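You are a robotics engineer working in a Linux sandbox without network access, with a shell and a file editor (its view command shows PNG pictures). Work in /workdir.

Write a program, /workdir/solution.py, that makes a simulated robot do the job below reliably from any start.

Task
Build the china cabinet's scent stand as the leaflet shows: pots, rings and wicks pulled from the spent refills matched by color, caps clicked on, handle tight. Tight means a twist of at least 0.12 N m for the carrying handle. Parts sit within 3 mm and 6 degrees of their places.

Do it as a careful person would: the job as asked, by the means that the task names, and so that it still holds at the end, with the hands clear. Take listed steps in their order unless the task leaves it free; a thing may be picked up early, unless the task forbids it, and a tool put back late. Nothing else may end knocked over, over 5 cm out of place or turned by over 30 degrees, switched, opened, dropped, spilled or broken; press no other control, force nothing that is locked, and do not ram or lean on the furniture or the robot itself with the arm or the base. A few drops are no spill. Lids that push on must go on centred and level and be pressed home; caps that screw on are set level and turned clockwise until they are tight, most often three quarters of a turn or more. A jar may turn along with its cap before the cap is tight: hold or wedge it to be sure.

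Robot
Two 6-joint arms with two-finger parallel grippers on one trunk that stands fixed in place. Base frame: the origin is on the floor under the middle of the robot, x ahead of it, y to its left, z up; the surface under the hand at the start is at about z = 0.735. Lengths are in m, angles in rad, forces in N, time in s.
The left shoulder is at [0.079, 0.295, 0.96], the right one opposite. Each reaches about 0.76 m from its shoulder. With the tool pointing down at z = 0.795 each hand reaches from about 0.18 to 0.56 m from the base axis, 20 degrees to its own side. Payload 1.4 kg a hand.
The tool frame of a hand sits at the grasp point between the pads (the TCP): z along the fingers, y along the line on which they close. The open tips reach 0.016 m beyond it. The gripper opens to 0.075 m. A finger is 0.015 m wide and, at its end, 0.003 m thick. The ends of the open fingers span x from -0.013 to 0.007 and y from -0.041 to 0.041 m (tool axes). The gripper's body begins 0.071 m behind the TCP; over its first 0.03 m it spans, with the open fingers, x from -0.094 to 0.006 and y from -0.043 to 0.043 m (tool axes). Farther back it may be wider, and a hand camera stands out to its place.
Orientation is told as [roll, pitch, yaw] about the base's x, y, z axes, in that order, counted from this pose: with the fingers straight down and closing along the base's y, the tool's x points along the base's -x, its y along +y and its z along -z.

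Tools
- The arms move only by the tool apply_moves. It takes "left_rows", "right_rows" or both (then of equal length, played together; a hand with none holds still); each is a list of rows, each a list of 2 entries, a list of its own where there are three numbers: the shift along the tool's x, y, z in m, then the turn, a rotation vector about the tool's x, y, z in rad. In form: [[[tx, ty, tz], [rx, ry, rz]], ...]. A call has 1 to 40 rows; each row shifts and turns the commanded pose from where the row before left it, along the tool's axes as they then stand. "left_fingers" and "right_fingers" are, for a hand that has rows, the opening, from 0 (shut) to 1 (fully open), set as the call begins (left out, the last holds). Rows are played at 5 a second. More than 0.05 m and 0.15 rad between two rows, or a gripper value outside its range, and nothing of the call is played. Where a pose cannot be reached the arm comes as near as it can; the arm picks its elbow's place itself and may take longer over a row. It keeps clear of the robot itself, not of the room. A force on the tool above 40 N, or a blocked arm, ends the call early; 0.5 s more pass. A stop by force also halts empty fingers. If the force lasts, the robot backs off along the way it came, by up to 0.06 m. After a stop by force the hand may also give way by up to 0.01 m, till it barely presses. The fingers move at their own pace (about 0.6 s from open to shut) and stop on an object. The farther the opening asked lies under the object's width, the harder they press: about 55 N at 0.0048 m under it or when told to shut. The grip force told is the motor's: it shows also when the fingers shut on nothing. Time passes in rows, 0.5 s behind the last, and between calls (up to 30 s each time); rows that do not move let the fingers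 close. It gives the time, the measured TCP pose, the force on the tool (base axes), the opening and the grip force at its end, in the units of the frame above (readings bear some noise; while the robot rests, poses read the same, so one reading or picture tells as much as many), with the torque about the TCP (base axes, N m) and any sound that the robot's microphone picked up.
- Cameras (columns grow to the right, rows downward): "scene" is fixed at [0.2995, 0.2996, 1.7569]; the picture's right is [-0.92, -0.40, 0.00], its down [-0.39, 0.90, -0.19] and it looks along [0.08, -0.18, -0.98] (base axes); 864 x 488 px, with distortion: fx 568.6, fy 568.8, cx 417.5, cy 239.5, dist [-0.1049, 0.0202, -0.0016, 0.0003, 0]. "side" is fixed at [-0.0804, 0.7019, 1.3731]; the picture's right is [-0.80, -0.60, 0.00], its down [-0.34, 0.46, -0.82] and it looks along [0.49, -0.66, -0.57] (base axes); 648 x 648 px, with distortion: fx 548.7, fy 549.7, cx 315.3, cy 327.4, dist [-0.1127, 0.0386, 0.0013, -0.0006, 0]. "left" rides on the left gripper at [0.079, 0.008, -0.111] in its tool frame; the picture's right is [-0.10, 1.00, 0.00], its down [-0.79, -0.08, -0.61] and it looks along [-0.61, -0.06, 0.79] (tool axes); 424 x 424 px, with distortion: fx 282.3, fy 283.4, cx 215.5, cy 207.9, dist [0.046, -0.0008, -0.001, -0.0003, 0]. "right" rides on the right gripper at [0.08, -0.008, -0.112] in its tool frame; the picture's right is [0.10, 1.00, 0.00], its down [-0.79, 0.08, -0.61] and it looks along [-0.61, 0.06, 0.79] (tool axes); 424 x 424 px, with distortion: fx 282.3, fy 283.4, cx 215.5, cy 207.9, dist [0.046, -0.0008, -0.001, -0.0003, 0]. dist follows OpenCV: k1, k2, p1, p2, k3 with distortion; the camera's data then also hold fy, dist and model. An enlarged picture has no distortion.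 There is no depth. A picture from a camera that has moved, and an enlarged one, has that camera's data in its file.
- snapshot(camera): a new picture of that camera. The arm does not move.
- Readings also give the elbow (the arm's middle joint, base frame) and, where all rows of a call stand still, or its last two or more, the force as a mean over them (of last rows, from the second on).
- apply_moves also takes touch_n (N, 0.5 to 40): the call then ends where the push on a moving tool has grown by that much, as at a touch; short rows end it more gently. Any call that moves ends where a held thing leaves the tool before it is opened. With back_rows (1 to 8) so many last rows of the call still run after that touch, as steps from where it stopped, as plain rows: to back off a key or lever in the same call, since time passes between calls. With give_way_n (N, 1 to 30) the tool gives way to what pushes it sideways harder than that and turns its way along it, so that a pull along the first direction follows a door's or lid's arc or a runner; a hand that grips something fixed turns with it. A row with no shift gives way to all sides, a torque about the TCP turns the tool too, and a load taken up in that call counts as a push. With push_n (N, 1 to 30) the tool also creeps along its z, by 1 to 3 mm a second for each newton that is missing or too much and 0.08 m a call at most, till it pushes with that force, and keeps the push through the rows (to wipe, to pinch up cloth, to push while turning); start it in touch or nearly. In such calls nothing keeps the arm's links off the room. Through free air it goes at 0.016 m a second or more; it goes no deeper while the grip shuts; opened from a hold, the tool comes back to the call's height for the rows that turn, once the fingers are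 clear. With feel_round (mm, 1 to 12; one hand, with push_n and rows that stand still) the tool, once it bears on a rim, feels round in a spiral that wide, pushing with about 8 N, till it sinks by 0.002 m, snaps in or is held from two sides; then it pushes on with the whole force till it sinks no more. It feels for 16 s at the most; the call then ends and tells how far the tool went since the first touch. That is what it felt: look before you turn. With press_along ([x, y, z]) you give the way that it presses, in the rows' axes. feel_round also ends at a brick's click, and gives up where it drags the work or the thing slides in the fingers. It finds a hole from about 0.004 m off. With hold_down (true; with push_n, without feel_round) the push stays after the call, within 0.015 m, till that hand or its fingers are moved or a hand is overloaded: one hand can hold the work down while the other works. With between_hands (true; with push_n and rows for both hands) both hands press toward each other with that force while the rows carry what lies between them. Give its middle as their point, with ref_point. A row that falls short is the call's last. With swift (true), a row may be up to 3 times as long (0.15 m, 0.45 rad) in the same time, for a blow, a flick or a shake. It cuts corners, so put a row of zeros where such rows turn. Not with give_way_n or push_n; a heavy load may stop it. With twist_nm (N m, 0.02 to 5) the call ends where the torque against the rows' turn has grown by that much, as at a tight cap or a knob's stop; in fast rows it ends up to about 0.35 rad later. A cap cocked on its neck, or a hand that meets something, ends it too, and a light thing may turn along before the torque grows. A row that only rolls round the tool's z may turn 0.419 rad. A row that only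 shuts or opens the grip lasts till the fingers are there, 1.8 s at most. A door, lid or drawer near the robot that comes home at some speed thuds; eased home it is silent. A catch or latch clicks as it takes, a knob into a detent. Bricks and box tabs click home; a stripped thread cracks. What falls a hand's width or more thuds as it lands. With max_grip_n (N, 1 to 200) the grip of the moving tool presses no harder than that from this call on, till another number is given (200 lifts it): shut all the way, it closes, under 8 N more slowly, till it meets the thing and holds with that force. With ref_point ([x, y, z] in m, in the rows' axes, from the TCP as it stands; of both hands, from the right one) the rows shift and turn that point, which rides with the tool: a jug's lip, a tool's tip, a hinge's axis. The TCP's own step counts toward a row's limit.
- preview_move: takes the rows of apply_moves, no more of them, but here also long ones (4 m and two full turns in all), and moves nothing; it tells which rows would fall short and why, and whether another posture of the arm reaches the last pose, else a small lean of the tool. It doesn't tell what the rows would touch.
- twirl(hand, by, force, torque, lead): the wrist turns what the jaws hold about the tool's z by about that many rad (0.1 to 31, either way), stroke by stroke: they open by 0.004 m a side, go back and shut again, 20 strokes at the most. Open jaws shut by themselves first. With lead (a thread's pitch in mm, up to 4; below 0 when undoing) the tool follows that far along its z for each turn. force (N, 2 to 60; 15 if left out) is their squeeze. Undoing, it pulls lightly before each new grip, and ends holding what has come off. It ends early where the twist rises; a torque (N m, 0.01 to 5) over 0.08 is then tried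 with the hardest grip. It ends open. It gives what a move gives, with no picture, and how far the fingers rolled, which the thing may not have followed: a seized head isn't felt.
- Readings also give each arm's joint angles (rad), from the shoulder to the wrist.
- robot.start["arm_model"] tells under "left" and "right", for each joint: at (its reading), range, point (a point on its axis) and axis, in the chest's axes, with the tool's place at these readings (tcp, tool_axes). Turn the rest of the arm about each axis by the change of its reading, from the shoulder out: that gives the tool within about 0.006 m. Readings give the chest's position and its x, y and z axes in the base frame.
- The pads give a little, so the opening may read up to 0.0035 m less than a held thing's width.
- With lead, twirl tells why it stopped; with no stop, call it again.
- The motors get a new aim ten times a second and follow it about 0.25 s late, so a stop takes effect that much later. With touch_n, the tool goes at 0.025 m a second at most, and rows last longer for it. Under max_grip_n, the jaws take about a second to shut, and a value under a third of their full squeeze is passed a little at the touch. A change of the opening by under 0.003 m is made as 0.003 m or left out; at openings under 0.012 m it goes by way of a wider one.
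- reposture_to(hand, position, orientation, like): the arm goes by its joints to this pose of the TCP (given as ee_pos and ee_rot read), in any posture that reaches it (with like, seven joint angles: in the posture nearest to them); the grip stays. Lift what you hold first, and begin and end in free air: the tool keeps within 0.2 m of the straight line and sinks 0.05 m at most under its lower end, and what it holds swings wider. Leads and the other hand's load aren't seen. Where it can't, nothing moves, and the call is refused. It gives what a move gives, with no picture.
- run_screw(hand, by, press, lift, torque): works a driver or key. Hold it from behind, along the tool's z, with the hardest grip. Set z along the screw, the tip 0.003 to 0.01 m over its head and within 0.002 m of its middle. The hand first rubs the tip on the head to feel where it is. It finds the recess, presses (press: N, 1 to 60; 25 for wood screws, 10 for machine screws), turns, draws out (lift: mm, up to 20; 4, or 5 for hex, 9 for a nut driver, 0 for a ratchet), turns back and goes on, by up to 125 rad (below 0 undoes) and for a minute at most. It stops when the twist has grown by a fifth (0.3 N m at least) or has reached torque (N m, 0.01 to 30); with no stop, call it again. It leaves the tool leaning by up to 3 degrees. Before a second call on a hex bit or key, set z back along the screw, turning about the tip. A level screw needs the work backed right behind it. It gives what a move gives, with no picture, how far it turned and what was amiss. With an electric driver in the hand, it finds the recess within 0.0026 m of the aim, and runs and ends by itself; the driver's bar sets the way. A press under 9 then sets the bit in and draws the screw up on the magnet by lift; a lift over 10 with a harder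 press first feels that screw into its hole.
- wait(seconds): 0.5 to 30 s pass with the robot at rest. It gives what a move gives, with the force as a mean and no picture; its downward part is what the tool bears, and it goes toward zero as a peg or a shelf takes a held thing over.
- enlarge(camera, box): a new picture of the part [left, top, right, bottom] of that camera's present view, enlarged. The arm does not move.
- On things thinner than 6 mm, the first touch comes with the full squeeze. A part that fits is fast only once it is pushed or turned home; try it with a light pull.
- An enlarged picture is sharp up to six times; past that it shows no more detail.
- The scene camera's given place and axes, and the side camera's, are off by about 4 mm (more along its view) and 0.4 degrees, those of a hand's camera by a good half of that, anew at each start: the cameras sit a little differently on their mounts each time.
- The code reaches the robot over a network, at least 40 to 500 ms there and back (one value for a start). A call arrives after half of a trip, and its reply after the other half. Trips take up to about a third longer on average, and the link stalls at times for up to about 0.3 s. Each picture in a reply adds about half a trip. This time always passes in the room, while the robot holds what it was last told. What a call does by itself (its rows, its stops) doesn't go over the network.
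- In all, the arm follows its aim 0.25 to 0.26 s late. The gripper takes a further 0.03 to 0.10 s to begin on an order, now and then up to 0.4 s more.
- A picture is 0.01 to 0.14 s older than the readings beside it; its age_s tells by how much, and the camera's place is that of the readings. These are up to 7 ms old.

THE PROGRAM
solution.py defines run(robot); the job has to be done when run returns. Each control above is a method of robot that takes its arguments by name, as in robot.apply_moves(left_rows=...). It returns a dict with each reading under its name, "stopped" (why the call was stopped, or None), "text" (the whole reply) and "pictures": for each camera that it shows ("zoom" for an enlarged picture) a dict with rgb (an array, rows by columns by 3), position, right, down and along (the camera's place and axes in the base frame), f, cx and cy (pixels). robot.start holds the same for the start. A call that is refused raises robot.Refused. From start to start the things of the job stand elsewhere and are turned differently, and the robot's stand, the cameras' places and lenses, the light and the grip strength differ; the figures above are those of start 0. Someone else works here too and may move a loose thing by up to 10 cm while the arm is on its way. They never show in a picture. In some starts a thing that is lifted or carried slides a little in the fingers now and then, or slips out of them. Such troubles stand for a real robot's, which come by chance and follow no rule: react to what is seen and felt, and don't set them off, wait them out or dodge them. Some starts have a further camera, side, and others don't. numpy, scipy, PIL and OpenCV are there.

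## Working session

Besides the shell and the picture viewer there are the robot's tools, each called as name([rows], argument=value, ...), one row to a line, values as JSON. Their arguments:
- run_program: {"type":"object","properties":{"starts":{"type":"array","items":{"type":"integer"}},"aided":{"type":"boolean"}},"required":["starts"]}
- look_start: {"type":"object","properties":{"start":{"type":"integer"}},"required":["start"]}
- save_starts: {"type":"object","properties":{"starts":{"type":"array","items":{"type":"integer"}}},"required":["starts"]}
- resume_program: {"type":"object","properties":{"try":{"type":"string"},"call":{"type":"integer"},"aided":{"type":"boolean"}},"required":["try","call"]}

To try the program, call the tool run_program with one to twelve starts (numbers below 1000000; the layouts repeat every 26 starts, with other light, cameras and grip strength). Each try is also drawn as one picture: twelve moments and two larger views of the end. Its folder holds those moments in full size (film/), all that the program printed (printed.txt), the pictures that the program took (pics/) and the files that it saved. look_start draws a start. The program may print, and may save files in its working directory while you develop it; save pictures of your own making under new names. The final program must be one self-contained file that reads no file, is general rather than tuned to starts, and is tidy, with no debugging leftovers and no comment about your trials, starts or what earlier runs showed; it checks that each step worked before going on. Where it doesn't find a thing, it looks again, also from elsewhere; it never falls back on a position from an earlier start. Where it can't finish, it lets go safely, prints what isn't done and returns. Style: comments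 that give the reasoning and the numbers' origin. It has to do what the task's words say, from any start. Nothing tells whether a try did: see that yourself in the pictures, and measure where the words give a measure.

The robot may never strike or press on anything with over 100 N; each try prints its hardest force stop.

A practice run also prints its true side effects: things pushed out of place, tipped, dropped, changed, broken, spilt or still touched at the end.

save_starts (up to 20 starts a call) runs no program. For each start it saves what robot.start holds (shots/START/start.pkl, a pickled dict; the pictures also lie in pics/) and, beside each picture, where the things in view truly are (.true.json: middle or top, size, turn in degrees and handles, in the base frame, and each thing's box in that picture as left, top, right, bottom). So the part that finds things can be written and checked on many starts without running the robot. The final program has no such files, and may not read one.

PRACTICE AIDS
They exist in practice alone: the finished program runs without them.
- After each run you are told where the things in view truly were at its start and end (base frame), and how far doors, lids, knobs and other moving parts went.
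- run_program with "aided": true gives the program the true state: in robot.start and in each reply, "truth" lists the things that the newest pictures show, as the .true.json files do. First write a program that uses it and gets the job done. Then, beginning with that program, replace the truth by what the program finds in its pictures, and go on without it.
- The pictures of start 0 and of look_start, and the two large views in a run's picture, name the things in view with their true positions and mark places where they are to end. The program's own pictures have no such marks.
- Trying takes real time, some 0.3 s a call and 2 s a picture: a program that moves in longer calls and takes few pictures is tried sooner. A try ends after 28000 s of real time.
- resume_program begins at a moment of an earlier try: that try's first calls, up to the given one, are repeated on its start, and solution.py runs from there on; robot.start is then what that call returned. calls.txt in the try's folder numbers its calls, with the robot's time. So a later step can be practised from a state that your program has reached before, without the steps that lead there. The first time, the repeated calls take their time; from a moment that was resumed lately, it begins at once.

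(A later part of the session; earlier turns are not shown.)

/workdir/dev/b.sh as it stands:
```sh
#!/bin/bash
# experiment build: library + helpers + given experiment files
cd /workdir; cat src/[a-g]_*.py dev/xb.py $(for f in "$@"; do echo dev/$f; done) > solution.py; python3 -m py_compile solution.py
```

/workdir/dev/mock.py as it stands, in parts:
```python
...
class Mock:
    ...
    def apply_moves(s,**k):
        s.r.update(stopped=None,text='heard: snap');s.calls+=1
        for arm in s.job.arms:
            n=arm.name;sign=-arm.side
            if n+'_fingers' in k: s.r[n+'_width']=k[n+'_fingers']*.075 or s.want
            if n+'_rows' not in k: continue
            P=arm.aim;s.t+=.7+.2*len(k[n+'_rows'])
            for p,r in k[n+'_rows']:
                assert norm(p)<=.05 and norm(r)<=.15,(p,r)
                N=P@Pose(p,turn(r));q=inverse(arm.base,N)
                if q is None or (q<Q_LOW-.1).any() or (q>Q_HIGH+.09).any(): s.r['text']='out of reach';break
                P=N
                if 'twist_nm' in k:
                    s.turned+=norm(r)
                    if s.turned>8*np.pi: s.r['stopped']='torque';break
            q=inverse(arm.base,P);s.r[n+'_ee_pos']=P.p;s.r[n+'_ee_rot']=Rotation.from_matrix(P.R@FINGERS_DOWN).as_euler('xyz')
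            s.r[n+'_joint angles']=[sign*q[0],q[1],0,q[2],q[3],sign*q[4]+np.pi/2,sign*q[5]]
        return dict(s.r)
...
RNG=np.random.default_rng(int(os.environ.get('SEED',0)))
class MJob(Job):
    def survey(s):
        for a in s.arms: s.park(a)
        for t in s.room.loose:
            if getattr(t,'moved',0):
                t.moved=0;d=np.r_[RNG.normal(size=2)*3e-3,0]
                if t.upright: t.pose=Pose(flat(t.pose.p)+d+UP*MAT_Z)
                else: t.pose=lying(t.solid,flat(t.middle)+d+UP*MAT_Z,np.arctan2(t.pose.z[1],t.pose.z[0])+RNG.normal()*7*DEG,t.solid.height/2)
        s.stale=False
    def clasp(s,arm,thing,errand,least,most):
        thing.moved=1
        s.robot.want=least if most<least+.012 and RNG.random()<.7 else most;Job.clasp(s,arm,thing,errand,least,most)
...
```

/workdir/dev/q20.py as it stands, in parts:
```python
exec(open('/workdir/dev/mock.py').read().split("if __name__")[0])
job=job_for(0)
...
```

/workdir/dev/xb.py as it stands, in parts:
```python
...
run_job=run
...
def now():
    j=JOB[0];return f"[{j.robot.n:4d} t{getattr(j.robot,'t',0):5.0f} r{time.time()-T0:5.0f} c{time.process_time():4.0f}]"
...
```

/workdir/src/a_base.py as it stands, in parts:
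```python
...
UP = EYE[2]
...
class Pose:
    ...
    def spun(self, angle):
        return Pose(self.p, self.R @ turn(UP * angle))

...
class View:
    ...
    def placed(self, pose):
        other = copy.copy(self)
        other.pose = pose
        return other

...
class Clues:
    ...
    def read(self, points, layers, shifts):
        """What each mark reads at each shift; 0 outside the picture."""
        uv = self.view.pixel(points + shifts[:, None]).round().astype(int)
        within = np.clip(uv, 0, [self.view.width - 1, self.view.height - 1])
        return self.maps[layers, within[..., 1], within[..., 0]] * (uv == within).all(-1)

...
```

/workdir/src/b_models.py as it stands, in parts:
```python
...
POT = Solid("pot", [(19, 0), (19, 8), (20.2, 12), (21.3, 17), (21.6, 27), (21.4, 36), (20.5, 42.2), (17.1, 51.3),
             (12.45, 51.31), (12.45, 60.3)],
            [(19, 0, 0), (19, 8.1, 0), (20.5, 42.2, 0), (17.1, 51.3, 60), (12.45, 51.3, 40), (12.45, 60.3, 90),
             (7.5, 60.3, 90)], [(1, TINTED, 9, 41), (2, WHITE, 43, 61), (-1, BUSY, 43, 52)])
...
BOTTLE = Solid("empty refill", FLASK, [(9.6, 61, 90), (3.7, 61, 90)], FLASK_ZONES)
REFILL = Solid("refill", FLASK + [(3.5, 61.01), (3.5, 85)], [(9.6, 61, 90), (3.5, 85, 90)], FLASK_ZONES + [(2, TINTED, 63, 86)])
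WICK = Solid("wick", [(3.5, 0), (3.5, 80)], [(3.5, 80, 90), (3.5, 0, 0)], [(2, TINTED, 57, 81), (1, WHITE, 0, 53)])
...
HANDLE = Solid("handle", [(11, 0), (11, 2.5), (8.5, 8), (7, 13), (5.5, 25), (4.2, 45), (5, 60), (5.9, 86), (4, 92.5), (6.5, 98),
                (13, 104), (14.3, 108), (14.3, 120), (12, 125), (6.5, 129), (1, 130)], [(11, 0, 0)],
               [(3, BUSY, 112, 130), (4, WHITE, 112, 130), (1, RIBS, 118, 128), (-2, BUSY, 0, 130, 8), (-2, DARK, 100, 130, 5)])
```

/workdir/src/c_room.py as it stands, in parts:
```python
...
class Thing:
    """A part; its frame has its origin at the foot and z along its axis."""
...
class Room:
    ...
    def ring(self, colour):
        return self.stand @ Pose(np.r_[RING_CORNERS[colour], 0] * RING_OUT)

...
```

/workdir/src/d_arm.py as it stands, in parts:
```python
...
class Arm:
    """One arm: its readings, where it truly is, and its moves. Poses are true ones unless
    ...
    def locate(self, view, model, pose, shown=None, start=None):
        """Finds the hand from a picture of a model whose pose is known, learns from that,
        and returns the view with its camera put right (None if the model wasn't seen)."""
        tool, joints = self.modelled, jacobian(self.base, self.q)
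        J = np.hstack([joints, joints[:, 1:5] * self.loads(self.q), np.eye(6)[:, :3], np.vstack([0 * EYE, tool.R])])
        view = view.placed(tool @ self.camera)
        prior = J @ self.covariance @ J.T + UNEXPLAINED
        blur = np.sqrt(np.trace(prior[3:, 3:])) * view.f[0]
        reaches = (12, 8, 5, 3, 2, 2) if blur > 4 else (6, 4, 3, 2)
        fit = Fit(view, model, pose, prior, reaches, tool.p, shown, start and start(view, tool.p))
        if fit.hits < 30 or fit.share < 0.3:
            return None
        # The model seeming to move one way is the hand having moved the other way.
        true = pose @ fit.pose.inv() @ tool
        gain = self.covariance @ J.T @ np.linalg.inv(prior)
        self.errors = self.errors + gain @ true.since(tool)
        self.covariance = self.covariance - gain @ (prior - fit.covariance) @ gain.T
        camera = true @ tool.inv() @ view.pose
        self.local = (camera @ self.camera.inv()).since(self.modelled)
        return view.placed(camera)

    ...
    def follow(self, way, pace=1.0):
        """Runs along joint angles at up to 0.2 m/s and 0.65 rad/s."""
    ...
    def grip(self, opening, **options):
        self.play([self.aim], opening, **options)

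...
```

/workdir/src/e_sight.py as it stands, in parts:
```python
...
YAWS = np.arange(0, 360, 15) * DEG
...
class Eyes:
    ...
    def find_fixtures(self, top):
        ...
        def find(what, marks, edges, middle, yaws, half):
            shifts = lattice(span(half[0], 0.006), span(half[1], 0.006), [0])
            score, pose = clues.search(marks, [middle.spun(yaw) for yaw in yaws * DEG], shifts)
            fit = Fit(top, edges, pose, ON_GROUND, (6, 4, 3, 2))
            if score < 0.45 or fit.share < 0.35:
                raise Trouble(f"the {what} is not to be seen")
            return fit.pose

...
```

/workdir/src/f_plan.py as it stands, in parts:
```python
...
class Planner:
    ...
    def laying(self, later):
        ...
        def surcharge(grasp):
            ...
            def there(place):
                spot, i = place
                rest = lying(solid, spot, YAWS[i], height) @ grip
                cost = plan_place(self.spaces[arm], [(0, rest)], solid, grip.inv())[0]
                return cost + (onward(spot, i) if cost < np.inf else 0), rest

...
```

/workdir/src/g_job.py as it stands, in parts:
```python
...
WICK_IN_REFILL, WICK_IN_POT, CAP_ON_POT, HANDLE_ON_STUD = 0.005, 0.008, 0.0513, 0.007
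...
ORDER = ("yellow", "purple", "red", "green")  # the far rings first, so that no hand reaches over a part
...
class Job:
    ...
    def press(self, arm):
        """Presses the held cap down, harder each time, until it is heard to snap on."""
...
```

```bash
cd /workdir && cat > dev/ed.py <<'EOF'
def edit(p,*pairs):
    p='/workdir/'+p;s=open(p).read()
    for a,b in pairs:
        assert s.count(a)==1,(p,a,s.count(a))
        s=s.replace(a,b)
    open(p,'w').write(s)
def between(p,a,b,new):
    p='/workdir/'+p;s=open(p).read();i=s.index(a);k=s.index(b,i) if b else len(s)
    open(p,'w').write(s[:i]+new+s[k:])
EOF
python3 - <<'EOF'
exec(open('/workdir/dev/ed.py').read())
edit('src/d_arm.py',("fit.share < 0.3:","fit.share < 0.35:"))
edit('src/f_plan.py',
("return cost + (onward(spot, i) if cost < np.inf else 0), rest",
 '''if cost < np.inf:  # it may come to lie a little askew
                    cost += np.mean([onward(spot, k % len(YAWS)) for k in (i - 1, i, i + 1)])
                return cost, rest'''))
edit('dev/mock.py',("s.r.update(stopped=None,text='heard: snap')","s.r.update(stopped=None,text='heard: snap' if 'snapnow' in s.__dict__ and s.__dict__.pop('snapnow') else '')"),
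("class MJob(Job):","class MJob(Job):\n    def press(s,arm): s.robot.snapnow=1;return Job.press(s,arm)"))
EOF
export OMP_NUM_THREADS=1 OPENBLAS_NUM_THREADS=1; (timeout 560 python3 dev/mock.py caps $(seq 0 12) > /tmp/m1.txt 2>&1 & timeout 560 python3 dev/mock.py caps $(seq 13 25) > /tmp/m2.txt 2>&1; wait); cat /tmp/m1.txt /tmp/m2.txt | sed 's/calls [0-9]* //; s/:cap//g; s/P[0-9]*\/[0-9]*N/|/g' | cut -c1-200
cat > dev/e31.py <<'EOF'
# short jobs with faults put in; which ones depends on the order in which the starts come up
import os
def scenario(tag,n):
    for i in range(99):
        try: os.mkdir(f'/workdir/tmp/{tag}_{i}');return i%n
        except FileExistsError: pass
def with_faults(robot,wicks,drops,spin=0,stop_after=None):
    drops=list(drops);follow=Arm.follow
    def faulty(arm,way,pace=1.0):
        if arm.thing and drops and arm.thing.solid is drops[0][0] and not arm.other.thing is arm.thing and (drops[0][0] is not BOTTLE or arm.errand.__class__ is types.MethodType):
            _,n=drops.pop(0);print(now(),'FAULT: dropping',arm.thing)
            n=min(n,len(way)-4);follow(arm,way[:max(n,2)],pace);thing=arm.thing;arm.thing=None
            play=arm.play;arm.play=lambda aims,**k: play(aims,0.06);follow(arm,way[max(n,2)-1:max(n,2)+3],1);del arm.play
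            arm.thing=thing;arm.grip(0)
        follow(arm,way,pace)
    Arm.follow=faulty
    put_back=Job.put_back
    def turned(job,arm):
        arm.thing.home=arm.thing.home.spun(spin);put_back(job,arm)
    if spin: Job.put_back=turned
    undone=Job.undone
    def fewer(job):
        r=job.room
        for c in ORDER[wicks:]:
            if r.placed(POT,c) and not r.placed(WICK,c): r.built.append(Thing(WICK,r.ring(c)+UP*WICK_IN_POT,c))
        return [u for u in undone(job) if not stop_after or u[0] not in stop_after]
    Job.undone=fewer
    run_job(robot)
def main(robot):
    k=scenario('a',4);print('SCENARIO',k)
    with_faults(robot,*[(1,[],np.pi/2),(1,[(BOTTLE,3)]),(1,[(WICK,3)]),(1,[(REFILL,3),(HANDLE,2)])][k])
EOF
mkdir -p tmp; dev/b.sh e31.py
```

```text
0 sim 446 cpu 15 l38 v l10 | r10 _ l50 v l10 | l10 _ l50 v l10 | l24 _ r50 v l10 | l:han20 s186
1 sim 494 cpu 16 l10 _ r50 v l10 | l10 _ r50 v l10 | r24 _ r38 v l10 | r38 _ r50 v l10 | l:han27 s180
2 sim 450 cpu 12 l10 _ l38 v l20 | l32 _ l50 v r20 | r50 v r10 | r32 _ r50 v r10 | r:han27 s180
3 sim 472 cpu 23 l10 _ l38 v l10 | r24 _ r38 v r20 | l24 _ l38 v l10 | r24 _ l50 v l10 | l:han27 s180
4 sim 399 cpu 10 l10 | r10 _ r38 v r10 | r50 v r10 | l38 _ l38 v l10 | r:han33 s156
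5 sim 425 cpu 15 l38 v l10 | r24 _ l50 v l20 | l50 v l10 | r47 _ l50 v l10 | l:han33 s168
6 sim 403 cpu 15 l10 | r24 _ l50 v l10 | l50 v l10 | r43 _ l50 v l10 | l:han27 s180
7 sim 471 cpu 12 l10 _ l38 v l10 | r50 _ l50 v l10 | l32 _ l50 v l10 | l47 _ l38 v l10 | l:han27 s180
8 sim 481 cpu 30 r38 _ r44 v l27 | r24 _ l50 v l20 | l24 _ r50 v r20 | l24 _ l38 v l10 | l:han27 s174
9 sim 217 cpu 7 l32 _ l50 v l20 | r50 v l27 | l47 _ l50 v l10 | TROUBLE the cap is out of reach
10 sim 478 cpu 15 r24 _ r38 v l10 | l32 _ l44 v l10 | l32 _ l50 v l10 | l47 _ l38 v l10 | l:han27 s180
11 sim 422 cpu 15 l50 v l10 | l50 v l10 | r32 _ l50 v l10 | l47 _ l38 v l10 | l:han27 s186
12 sim 419 cpu 11 l10 _ l38 v l10 | r50 v r10 | l50 v l10 | r32 _ r38 v r10 | l:han27 s180
13 sim 436 cpu 8 l33 | l24 _ l38 v l33 | r24 _ l50 v l10 | r32 _ l50 v l20 | l:han52 s132
14 sim 449 cpu 13 l10 _ l38 v l10 | l24 _ r50 v l10 | r50 v l10 | r32 _ r50 v l10 | l:han27 s180
15 sim 456 cpu 11 r50 v l27 | l43 _ l50 v l27 | l43 _ l50 v l10 | r38 _ r38 v r10 | l:han39 s150
16 sim 460 cpu 15 l10 _ l50 v l10 | l24 _ l50 v l10 | l32 _ r50 v l10 | r47 _ l50 v l10 | l:han20 s192
17 sim 428 cpu 11 l50 v l10 | r50 v l10 | r10 _ r50 v l10 | l10 _ r50 v l10 | l:han27 s180
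18 sim 449 cpu 16 l10 _ l38 v l10 | r50 v r10 | l47 _ l50 v l10 | l47 _ l38 v l10 | r:han33 s156
19 sim 459 cpu 11 l10 _ l50 v l10 | r47 _ l50 v l20 | r50 v l10 | l47 _ l44 v l10 | l:han33 s156
20 sim 447 cpu 12 l24 _ l44 v l20 | l24 _ l50 v l27 | r32 _ r50 v r20 | r50 v r10 | l:han39 s150
21 sim 426 cpu 11 l10 _ l38 v l10 | l50 v l10 | l50 v l10 | l32 _ r50 v l10 | l:han27 s180
22 sim 324 cpu 5 l10 | l10 | r50 v l10 | r50 v l10 | l:han27 s180
23 sim 453 cpu 15 l32 _ r50 v l10 | l24 _ l50 v l10 | l38 v l10 | r38 _ r50 v l10 | l:han27 s186
24 sim 437 cpu 10 l38 v l10 | r50 v l20 | r50 _ l50 v l10 | l47 _ r50 v l10 | l:han33 s168
25 sim 484 cpu 14 l10 _ l50 v l20 | r24 _ r38 v r27 | l32 _ l38 v l10 | r38 _ r38 v l10 | l:han39 s138
```

run_program(starts=[80,91,100,83], aided=true)

```text
start 80: the program ran to its end; ended at 1108 s after 643 calls; force stops 0; side effects: none; picture: runs/027_start80/film.png
truly, at the start (base frame, m): yellow scent pot middle [0.372, -0.186, 0.773], turned -166.0 degrees; yellow wick middle [0.365, 0.182, 0.788], turned -99.0 degrees; purple scent pot middle [0.358, 0.083, 0.773], turned 73.0 degrees; purple wick middle [0.365, -0.288, 0.788], turned -93.0 degrees; red scent pot middle [0.435, -0.198, 0.773], turned -90.0 degrees; red wick middle [0.44, 0.277, 0.788], turned -87.0 degrees; green scent pot middle [0.438, 0.073, 0.773], turned -18.0 degrees; green wick middle [0.44, -0.383, 0.788], turned -81.0 degrees; pierced cap middle [0.47, 0.136, 0.759], turned -96.0 degrees; pierced cap middle [0.635, -0.127, 0.751], turned 95.0 degrees; pierced cap middle [0.576, 0.176, 0.759], turned -105.0 degrees; pierced cap middle [0.596, -0.265, 0.759], turned 174.0 degrees; carrying handle middle [0.565, -0.053, 0.808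], turned 0.0 degrees; lilac refill bottle middle [0.365, -0.288, 0.773], turned -93.0 degrees; pine refill bottle middle [0.44, -0.383, 0.773], turned -81.0 degrees; marble scent stand middle [0.43, -0.053, 0.758], turned -90.0 degrees
truly, at the end (base frame, m): yellow scent pot middle [0.474, -0.01, 0.789], turned -155.0 degrees; yellow wick middle [0.474, -0.011, 0.807], turned -145.0 degrees; purple scent pot middle [0.473, -0.095, 0.789], turned 48.0 degrees; purple wick middle [0.365, -0.288, 0.788], turned -93.0 degrees; red scent pot middle [0.387, -0.01, 0.789], turned -67.0 degrees; red wick middle [0.44, 0.277, 0.788], turned -87.0 degrees; green scent pot middle [0.387, -0.095, 0.789], turned -31.0 degrees; green wick middle [0.44, -0.383, 0.788], turned -81.0 degrees; pierced cap middle [0.474, -0.01, 0.832], turned 168.0 degrees; pierced cap middle [0.387, -0.095, 0.832], turned -162.0 degrees; pierced cap middle [0.473, -0.095, 0.832], turned 60.0 degrees; pierced cap middle [0.387, -0.01, 0.832], turned -42.0 degrees; carrying handle middle [0.43, -0.053, 0.827], turned 94.0 degrees; lilac refill bottle middle [0.365, -0.288, 0.773], turned -93.0 degrees; pine refill bottle middle [0.44, -0.383, 0.773], turned -81.0 degrees; cherry refill bottle middle [0.44, 0.277, 0.773], turned -87.0 degrees
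1370 c 245] plan handle right cost 0.1 at [ 0.5675 -0.0515  0.808 ] rest None
[ 543 t  910 r 1378 c 246]   close right handle  score 0.85 share 0.76/193 moved [-0.5 -0.5 -0.1] [ 0.   0.2 -0. ] est-true [ 2.   1.  -0.1] tilt 0.2/0 yaw -3/0.0
[ 549 t  917 r 1385 c 246] clasp right handle lean 27 w 0.0277
[ 550 t  918 r 1388 c 246] FAULT: dropping handle
Setback: the handle has slipped from the right hand.
[ 562 t  931 r 1409 c 247] check stand share 0.69/604 [0.2 0.2] 0.3
[ 562 t  931 r 1411 c 249] survey loose 5 built 12 missing []
[ 562 t  931 r 1411 c 249] plan handle right cost 0.1 at [ 0.5672 -0.0518  0.808 ] rest None
[ 565 t  941 r 1418 c 250]   close right handle  score 0.85 share 0.75/194 moved [-0.6  1.4  0. ] [0.  0.2 0. ] est-true [1.5 2.5 0. ] tilt 0.2/0 yaw -3/0.0
[ 571 t  948 r 1425 c 250] clasp right handle lean 27 w 0.0277
[ 574 t  955 r 1436 c 250]   stand right moved [-0.2 -0.6 -0.2]
[ 575 t  955 r 1438 c 251]   close right handle held score 0.91 share 0.63/159 moved [-0.4 -0.1  0.8] [-0.8 -0.7 -0. ] est-true [ 0.2  0.1 -0.4] tilt 1.1/0 yaw 103/94.0
[ 577 t  957 r 1441 c 251]   stand right moved [-1.  -0.3 -0.7]
[ 583 t  963 r 1448 c 251] above right handle lean 28 miss [-0.6  0.5 12.1]
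[ 587 t  966 r 1455 c 251] lowered handle height 7.0 miss [0.7 0.8]
[ 589 t  968 r 1458 c 252]   close right handle held score 0.91 share 0.65/159 moved [-0.2 -0.1  0.5] [ 0.9  0.3 -0. ] est-true [-1.   0.2 -0.6] tilt 1.3/1 yaw -79/94.0
[ 591 t  969 r 1461 c 252]   stand right moved [1.3 0.3 1. ]
[ 597 t  975 r 1468 c 252] above right handle lean 28 miss [ 0.2  0.7 12.7]
[ 601 t  978 r 1474 c 252] lowered handle height 0.2 miss [ 0.3 -0.1]
[ 602 t  986 r 1493 c 252] stroke turned 186 stops 0 T [ 0.13 -0.07  0.04]
[ 606 t 1000 r 1518 c 252] stroke turned 390 stops 0 T [ 0.17 -0.04  0.05]
[ 610 t 1015 r 1546 c 252] stroke turned 594 stops 0 T [0.08 0.02 0.02]
[ 614 t 1030 r 1573 c 252] stroke turned 797 stops 0 T [-0.12  0.58  0.03]
[ 618 t 1044 r 1601 c 252] stroke turned 1001 stops 0 T [ 0.16 -0.04  0.06]
[ 622 t 1059 r 1628 c 252] stroke turned 1204 stops 0 T [ 0.12 -0.02  0.01]
[ 627 t 1081 r 1676 c 252] stroke turned 1408 stops 0 T [-0.04  0.11  0.1 ]
[ 631 t 1093 r 1697 c 252] stroke turned 1435 stops 1 T [ 0.07 -0.01 -0.07]
[ 635 t 1098 r 1706 c 252] stroke turned 1440 stops 2 T [ 0.01  0.16 -0.01]
[ 643 t 1107 r 1719 c 254] check stand share 0.68/561 [0.2 0.4] 0.3
[ 643 t 1107 r 1721 c 255] survey loose 4 built 13 missing []
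The scent stand is built.

start 91: the program ran to its end; ended at 1041 s after 766 calls; force stops 0; side effects: none; picture: runs/027_start91/film.png
truly, at the start (base frame, m): yellow scent pot middle [0.424, -0.086, 0.773], turned -57.0 degrees; yellow wick middle [0.465, 0.282, 0.788], turned -99.0 degrees; purple scent pot middle [0.494, 0.173, 0.773], turned 171.0 degrees; purple wick middle [0.465, -0.188, 0.788], turned -93.0 degrees; red scent pot middle [0.533, -0.108, 0.773], turned -36.0 degrees; red wick middle [0.54, 0.377, 0.788], turned -87.0 degrees; green scent pot middle [0.561, 0.198, 0.773], turned -177.0 degrees; green wick middle [0.54, -0.283, 0.788], turned -81.0 degrees; pierced cap middle [0.645, 0.177, 0.764], turned 0.0 degrees; pierced cap middle [0.608, -0.085, 0.759], turned -8.0 degrees; pierced cap middle [0.598, 0.268, 0.759], turned -177.0 degrees; pierced cap middle [0.62, -0.226, 0.759], turned 164.0 degrees; carrying handle middle [0.665, 0.047, 0.808], turned 0.0 degrees; lemon refill bottle middle [0.465, 0.282, 0.773], turned -99.0 degrees; cherry refill bottle middle [0.54, 0.377, 0.773], turned -87.0 degrees; pine refill bottle middle [0.54, -0.283, 0.773], turned -81.0 degrees
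truly, at the end (base frame, m): yellow scent pot middle [0.574, 0.089, 0.789], turned -35.0 degrees; yellow wick middle [0.573, 0.09, 0.807], turned -134.0 degrees; purple scent pot middle [0.574, 0.004, 0.789], turned 159.0 degrees; purple wick middle [0.465, -0.188, 0.788], turned -93.0 degrees; red scent pot middle [0.487, 0.09, 0.789], turned -24.0 degrees; red wick middle [0.54, 0.377, 0.788], turned -87.0 degrees; green scent pot middle [0.486, 0.004, 0.789], turned 159.0 degrees; green wick middle [0.54, -0.283, 0.788], turned -81.0 degrees; pierced cap middle [0.574, 0.089, 0.832], turned -12.0 degrees; pierced cap middle [0.486, 0.004, 0.832], turned 41.0 degrees; pierced cap middle [0.574, 0.004, 0.832], turned 114.0 degrees; pierced cap middle [0.487, 0.09, 0.832], turned -42.0 degrees; carrying handle middle [0.527, -0.008, 0.768], turned -167.0 degrees; lemon refill bottle middle [0.465, 0.284, 0.773], turned -20.0 degrees; cherry refill bottle middle [0.54, 0.377, 0.773], turned -87.0 degrees

[ 598 t  826 r 1320 c 167] above left handle lean 49 miss [ 0.1 -0.  13.6]
[ 602 t  829 r 1324 c 167] lowered handle height -1.7 miss [-0.2  0.1]
[ 603 t  833 r 1330 c 167] stroke turned 120 stops 0 T [0.04 0.01 0.03]
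Setback: the fingers miss the handle.
[ 614 t  848 r 1349 c 168] check stand share 0.64/485 [ 0.3 -0.2] 0.0
[ 614 t  848 r 1350 c 169] survey loose 4 built 13 missing []
[ 617 t  856 r 1354 c 170]   stand left moved [ 0.6  0.9 -0.1]
Setback: the fingers miss the handle.
[ 631 t  869 r 1364 c 171] check stand share 0.65/485 [ 0.3 -0.2] -0.0
[ 631 t  869 r 1365 c 172] survey loose 4 built 13 missing []
[ 634 t  877 r 1372 c 173]   stand left moved [0.4 0.9 0. ]
Setback: the fingers miss the handle.
[ 647 t  890 r 1387 c 175] check stand share 0.63/487 [ 0.3 -0.2] -0.0
[ 647 t  890 r 1388 c 176] survey loose 4 built 13 missing []
[ 650 t  898 r 1394 c 176]   stand left moved [0.6 0.5 0.2]
Setback: the fingers miss the handle.
[ 664 t  912 r 1409 c 178] check stand share 0.64/485 [ 0.3 -0.2] -0.0
[ 664 t  912 r 1410 c 179] survey loose 4 built 13 missing []
[ 667 t  920 r 1417 c 179]   stand left moved [ 0.3  0.8 -0.3]
Setback: the fingers miss the handle.
[ 680 t  932 r 1431 c 181] check stand share 0.65/483 [ 0.3 -0.2] 0.0
[ 680 t  932 r 1432 c 182] survey loose 4 built 13 missing []
[ 683 t  940 r 1438 c 182]   stand left moved [ 0.2  1.  -0.5]
Setback: the fingers miss the handle.
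[ 696 t  953 r 1452 c 184] check stand share 0.65/484 [ 0.4 -0.2] 0.0
[ 696 t  953 r 1453 c 184] survey loose 4 built 13 missing []
[ 699 t  961 r 1460 c 185]   stand left moved [ 0.4  0.9 -0.1]
Setback: the fingers miss the handle.
[ 712 t  973 r 1474 c 186] check stand share 0.64/487 [ 0.3 -0.2] 0.0
[ 712 t  973 r 1475 c 187] survey loose 4 built 13 missing []
[ 715 t  982 r 1482 c 188]   stand left moved [0.7 0.7 0.2]
Setback: the fingers miss the handle.
[ 729 t  995 r 1498 c 189] check stand share 0.65/485 [ 0.3 -0.2] -0.0
[ 729 t  995 r 1499 c 190] survey loose 4 built 13 missing []
[ 732 t 1004 r 1505 c 191]   stand left moved [ 0.3  0.7 -0.2]
Setback: the fingers miss the handle.
[ 747 t 1018 r 1523 c 192] check stand share 0.65/485 [ 0.3 -0.2] -0.0
[ 747 t 1018 r 1524 c 193] survey loose 4 built 13 missing []
[ 750 t 1026 r 1530 c 194]   stand left moved [ 0.5  0.7 -0.1]
Setback: the fingers miss the handle.
[ 766 t 1041 r 1547 c 195] check stand share 0.66/486 [ 0.3 -0.2] -0.0
[ 766 t 1041 r 1548 c 196] survey loose 4 built 13 missing []
Not done: handle

start 100: the program ran to its end; ended at 873 s after 535 calls; force stops 0; side effects: none; picture: runs/027_start100/film.png
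truly, at the start (base frame, m): yellow scent pot middle [0.303, -0.055, 0.773], turned 137.0 degrees; yellow wick middle [0.365, 0.332, 0.788], turned -99.0 degrees; purple scent pot middle [0.335, 0.265, 0.773], turned -146.0 degrees; purple wick middle [0.365, -0.138, 0.788], turned -93.0 degrees; red scent pot middle [0.42, -0.019, 0.773], turned -92.0 degrees; red wick middle [0.44, 0.427, 0.788], turned -87.0 degrees; green scent pot middle [0.492, 0.276, 0.773], turned 179.0 degrees; green wick middle [0.44, -0.233, 0.788], turned -81.0 degrees; pierced cap middle [0.545, 0.227, 0.764], turned 0.0 degrees; pierced cap middle [0.555, -0.053, 0.759], turned -127.0 degrees; pierced cap middle [0.545, 0.302, 0.764], turned 0.0 degrees; pierced cap middle [0.627, -0.112, 0.756], turned -48.0 degrees; carrying handle middle [0.565, 0.097, 0.808], turned 0.0 degrees; lilac refill bottle middle [0.365, -0.138, 0.773], turned -93.0 degrees; pine refill bottle middle [0.44, -0.233, 0.773], turned -81.0 degrees; lemon refill bottle middle [0.365, 0.332, 0.773], turned -99.0 degrees
truly, at the end (base frame, m): yellow scent pot middle [0.473, 0.14, 0.789], turned 162.0 degrees; yellow wick middle [0.473, 0.141, 0.807], turned -28.0 degrees; purple scent pot middle [0.474, 0.054, 0.789], turned -164.0 degrees; purple wick middle [0.365, -0.138, 0.788], turned -93.0 degrees; red scent pot middle [0.387, 0.141, 0.789], turned -80.0 degrees; red wick middle [0.44, 0.427, 0.788], turned -87.0 degrees; green scent pot middle [0.387, 0.054, 0.789], turned 143.0 degrees; green wick middle [0.44, -0.233, 0.788], turned -81.0 degrees; pierced cap middle [0.474, 0.054, 0.832], turned -24.0 degrees; pierced cap middle [0.387, 0.141, 0.832], turned -24.0 degrees; pierced cap middle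 [0.473, 0.14, 0.832], turned -42.0 degrees; pierced cap middle [0.626, -0.11, 0.755], turned -38.0 degrees; carrying handle middle [0.565, 0.097, 0.808], turned 0.0 degrees; lemon refill bottle middle [0.367, 0.333, 0.773], turned -99.0 degrees; cherry refill bottle middle [0.44, 0.427, 0.773], turned -87.0 degrees; pine refill bottle middle [0.44, -0.233, 0.773], turned -81.0 degrees
 [ -4.    4.5 -14.3] est-true [-9.9  9.8 -3.9] tilt 84.4/78 yaw -164/-38.0
Setback: the cap is not where it was.
[ 470 t  742 r 1147 c 184] check stand share 0.64/606 [1.1 0.2] -0.1
[ 470 t  742 r 1149 c 187] survey loose 6 built 11 missing []
[ 470 t  742 r 1152 c 189] plan cap right cost 0.8 at [ 0.6237 -0.1025  0.7514] rest [ 0.4939 -0.142   0.7631]
[ 473 t  755 r 1164 c 192]   close right cap  score 0.69 share 0.48/204 moved [-5.7 -5.6  1.5] [-3.7  0.1  2.1] est-true [-8.   1.9 -2.1] tilt 88.0/78 yaw -148/-38.0
Setback: the cap is not where it was.
[ 483 t  768 r 1179 c 194] check stand share 0.64/606 [1.2 0.2] -0.0
[ 483 t  768 r 1182 c 197] survey loose 6 built 11 missing []
[ 483 t  768 r 1183 c 198] plan cap right cost 0.6 at [ 0.6247 -0.1025  0.7514] rest [ 0.4041 -0.0494  0.7637]
[ 486 t  780 r 1195 c 201]   close right cap  score 0.71 share 0.56/206 moved [-6.2 -1.   0.3] [ 0.7 -0.4 -7.2] est-true [-7.5  6.5 -3.3] tilt 90.7/78 yaw -157/-38.0
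Setback: the cap is not where it was.
[ 496 t  792 r 1212 c 203] check stand share 0.64/605 [1.1 0.2] -0.0
[ 496 t  792 r 1214 c 205] survey loose 6 built 11 missing []
[ 496 t  792 r 1215 c 206] plan cap right cost 0.5 at [ 0.6247 -0.1025  0.7514] rest [ 0.4037 -0.0507  0.7637]
[ 499 t  804 r 1227 c 210]   close right cap  score 0.66 share 0.58/213 moved [-6.8  3.7  0.5] [-3.4  5.1 -7.5] est-true [-8.1 11.2 -3.1] tilt 83.9/78 yaw -158/-38.0
Setback: the cap is not where it was.
[ 509 t  816 r 1242 c 212] check stand share 0.64/608 [1.1 0.2] -0.0
[ 509 t  816 r 1245 c 214] survey loose 6 built 11 missing []
[ 509 t  816 r 1254 c 222] plan cap right cost 1.4 at [ 0.6237 -0.1025  0.7514] rest [ 0.3156 -0.2579  0.7629]
[ 512 t  836 r 1270 c 225]   close right cap  score 0.71 share 0.50/182 moved [ 8.8  0.5 -0.1] [-0.3  1.7  7.7] est-true [ 6.4  8.  -3.7] tilt 91.7/78 yaw 23/-38.0
Setback: the cap is not where it was.
[ 522 t  848 r 1285 c 227] check stand share 0.64/611 [1.1 0.2] -0.0
[ 522 t  848 r 1288 c 229] survey loose 6 built 11 missing []
[ 522 t  848 r 1289 c 231] plan cap right cost 1.7 at [ 0.6237 -0.1025  0.7514] rest [ 0.4086 -0.0544  0.7691]
[ 525 t  860 r 1301 c 234]   close right cap  score 0.67 share 0.55/175 moved [-4.2  2.5  2.7] [-0.   2.4 -0.9] est-true [-6.5 10.  -0.9] tilt 87.9/78 yaw -151/-38.0
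Setback: the cap is not where it was.
[ 535 t  872 r 1319 c 235] check stand share 0.65/613 [1.1 0.2] -0.0
[ 535 t  872 r 1321 c 238] survey loose 6 built 11 missing []
Not done: green cap, handle

start 83: the program ran to its end; ended at 1361 s after 676 calls; force stops 0; side effects: none; picture: runs/027_start83/film.png
truly, at the start (base frame, m): yellow scent pot middle [0.368, -0.119, 0.773], turned 162.0 degrees; yellow wick middle [0.365, 0.282, 0.788], turned -99.0 degrees; purple scent pot middle [0.337, 0.189, 0.773], turned 101.0 degrees; purple wick middle [0.365, -0.188, 0.788], turned -93.0 degrees; red scent pot middle [0.473, -0.069, 0.773], turned -84.0 degrees; red wick middle [0.44, 0.377, 0.788], turned -87.0 degrees; green scent pot middle [0.434, 0.17, 0.773], turned 146.0 degrees; green wick middle [0.44, -0.283, 0.788], turned -81.0 degrees; pierced cap middle [0.497, 0.189, 0.759], turned 103.0 degrees; pierced cap middle [0.606, -0.034, 0.759], turned 100.0 degrees; pierced cap middle [0.58, 0.276, 0.759], turned 156.0 degrees; pierced cap middle [0.552, -0.176, 0.759], turned -153.0 degrees; carrying handle middle [0.565, 0.047, 0.808], turned 0.0 degrees; lilac refill bottle middle [0.365, -0.188, 0.773], turned -93.0 degrees; pine refill bottle middle [0.44, -0.283, 0.773], turned -81.0 degrees; cherry refill bottle middle [0.44, 0.377, 0.773], turned -87.0 degrees
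truly, at the end (base frame, m): yellow scent pot middle [0.473, 0.09, 0.789], turned -173.0 degrees; yellow wick middle [0.474, 0.09, 0.807], turned -122.0 degrees; purple scent pot middle [0.473, 0.005, 0.789], turned 89.0 degrees; purple wick middle [0.365, -0.188, 0.788], turned -93.0 degrees; red scent pot middle [0.387, 0.09, 0.789], turned -107.0 degrees; red wick middle [0.44, 0.377, 0.788], turned -87.0 degrees; green scent pot middle [0.387, 0.004, 0.789], turned 134.0 degrees; green wick middle [0.44, -0.283, 0.788], turned -81.0 degrees; pierced cap middle [0.473, 0.09, 0.832], turned 138.0 degrees; pierced cap middle [0.387, 0.004, 0.832], turned 174.0 degrees; pierced cap middle [0.473, 0.005, 0.832], turned 48.0 degrees; pierced cap middle [0.387, 0.09, 0.832], turned -180.0 degrees; carrying handle middle [0.43, 0.047, 0.827], turned 60.0 degrees; lemon refill bottle middle [0.366, 0.286, 0.773], turned 54.0 degrees; cherry refill bottle middle [0.44, 0.377, 0.773], turned -87.0 degrees; pine refill bottle middle [0.44, -0.283, 0.773], turned -81.0 degrees
1] [-0.1  0.9  4.8] est-true [-3.6  0.7 -2.1] tilt 0.9/0 yaw 8/154.0
[ 584 t 1147 r 1613 c 248] clasp right cap lean 10 w 0.0315
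[ 587 t 1152 r 1620 c 248]   stand right moved [ 0.3 -0.8  0.5]
[ 588 t 1152 r 1625 c 251]   close right cap held score 0.84 share 0.79/168 moved [-0.4 -0.   3.1] [ 0.9 -0.1  0.3] est-true [-2.3  0.6  0.9] tilt 0.9/1 yaw -90/174.0
[ 590 t 1158 r 1632 c 252]   stand right moved [ 0.5  0.4 -0.8]
[ 591 t 1160 r 1634 c 252] above right cap lean 10 miss [-0.1  0.1 13.5]
[ 595 t 1164 r 1642 c 252] lowered cap height 1.8 miss [-0.6 -0.3]
[ 596 t 1166 r 1647 c 252] press 8.0 lag [ -9.  -8. -30.] F [ 0.8  0.2 10.6] False
[ 597 t 1167 r 1651 c 252] press 12.0 lag [-15. -13. -39.] F [-2.2 -0.9 14.4] True
[ 608 t 1177 r 1673 c 254] check stand share 0.62/633 [ 0.2 -0.1] 0.1
[ 608 t 1177 r 1674 c 255] survey loose 5 built 12 missing []
[ 608 t 1177 r 1674 c 255] plan handle left cost 0.2 at [0.5647 0.0484 0.808 ] rest None
[ 611 t 1191 r 1683 c 256]   close left handle  score 0.84 share 0.66/182 moved [-2.1  0.6 -0.3] [0.1 0.3 0. ] est-true [-2.4  2.1 -0.3] tilt 0.3/0 yaw -13/0.0
[ 616 t 1198 r 1690 c 256] clasp left handle lean 33 w 0.0274
[ 619 t 1205 r 1701 c 256]   stand left moved [-1.  -1.5 -0.4]
[ 620 t 1205 r 1703 c 257]   close left handle held score 0.89 share 0.62/152 moved [0.1 0.2 0.2] [ 0.7 -0.2  0. ] est-true [-2.8  0.7  0.6] tilt 0.6/1 yaw -70/60.0
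[ 622 t 1209 r 1707 c 257]   stand left moved [-0.4 -0.7 -0.5]
[ 624 t 1212 r 1710 c 257] above left handle lean 32 miss [ 0.1  0.1 12.1]
[ 628 t 1216 r 1719 c 257] lowered handle height 0.0 miss [0.2 0.4]
[ 629 t 1222 r 1732 c 257] stroke turned 162 stops 0 T [ 0.04 -0.22  0.03]
[ 633 t 1237 r 1746 c 257] stroke turned 341 stops 0 T [0.3  0.33 0.07]
[ 637 t 1251 r 1770 c 257] stroke turned 521 stops 0 T [0.07 0.04 0.02]
[ 641 t 1266 r 1794 c 257] stroke turned 700 stops 0 T [0.29 0.07 0.04]
[ 645 t 1280 r 1820 c 257] stroke turned 879 stops 0 T [0.45 0.52 0.03]
[ 649 t 1295 r 1849 c 257] stroke turned 1058 stops 0 T [0.35 0.53 0.  ]
[ 653 t 1310 r 1876 c 257] stroke turned 1238 stops 0 T [0.04 0.2  0.07]
[ 658 t 1331 r 1921 c 257] stroke turned 1417 stops 0 T [-0.04  0.01  0.16]
[ 662 t 1343 r 1933 c 257] stroke turned 1429 stops 1 T [ 0.15  0.04 -0.05]
[ 666 t 1349 r 1944 c 257] stroke turned 1436 stops 2 T [ 0.23  0.1  -0.06]
[ 676 t 1357 r 1961 c 260] check stand share 0.63/615 [0.1 0.1] 0.1
[ 676 t 1357 r 1963 c 261] survey loose 4 built 13 missing []
The scent stand is built.
```

```bash
cd /workdir; ls; wc -l src/*.py; ls runs | tail -20
```

```text
__pycache__
dev
pics
runs
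shots
solution.py
src
src_v1
src_v2
start0
tmp
   421 src/a_base.py
   216 src/b_models.py
   180 src/c_room.py
   233 src/d_arm.py
   274 src/e_sight.py
   193 src/f_plan.py
   575 src/g_job.py
  2092 total
022_start48
022_start49
022_start50
022_start51
023_start5
024_start0
024_start1
024_start2
024_start3
024_start4
024_start5
025_start5
026_start52
026_start54
026_start65
026_start74
027_start100
027_start80
027_start83
027_start91
```

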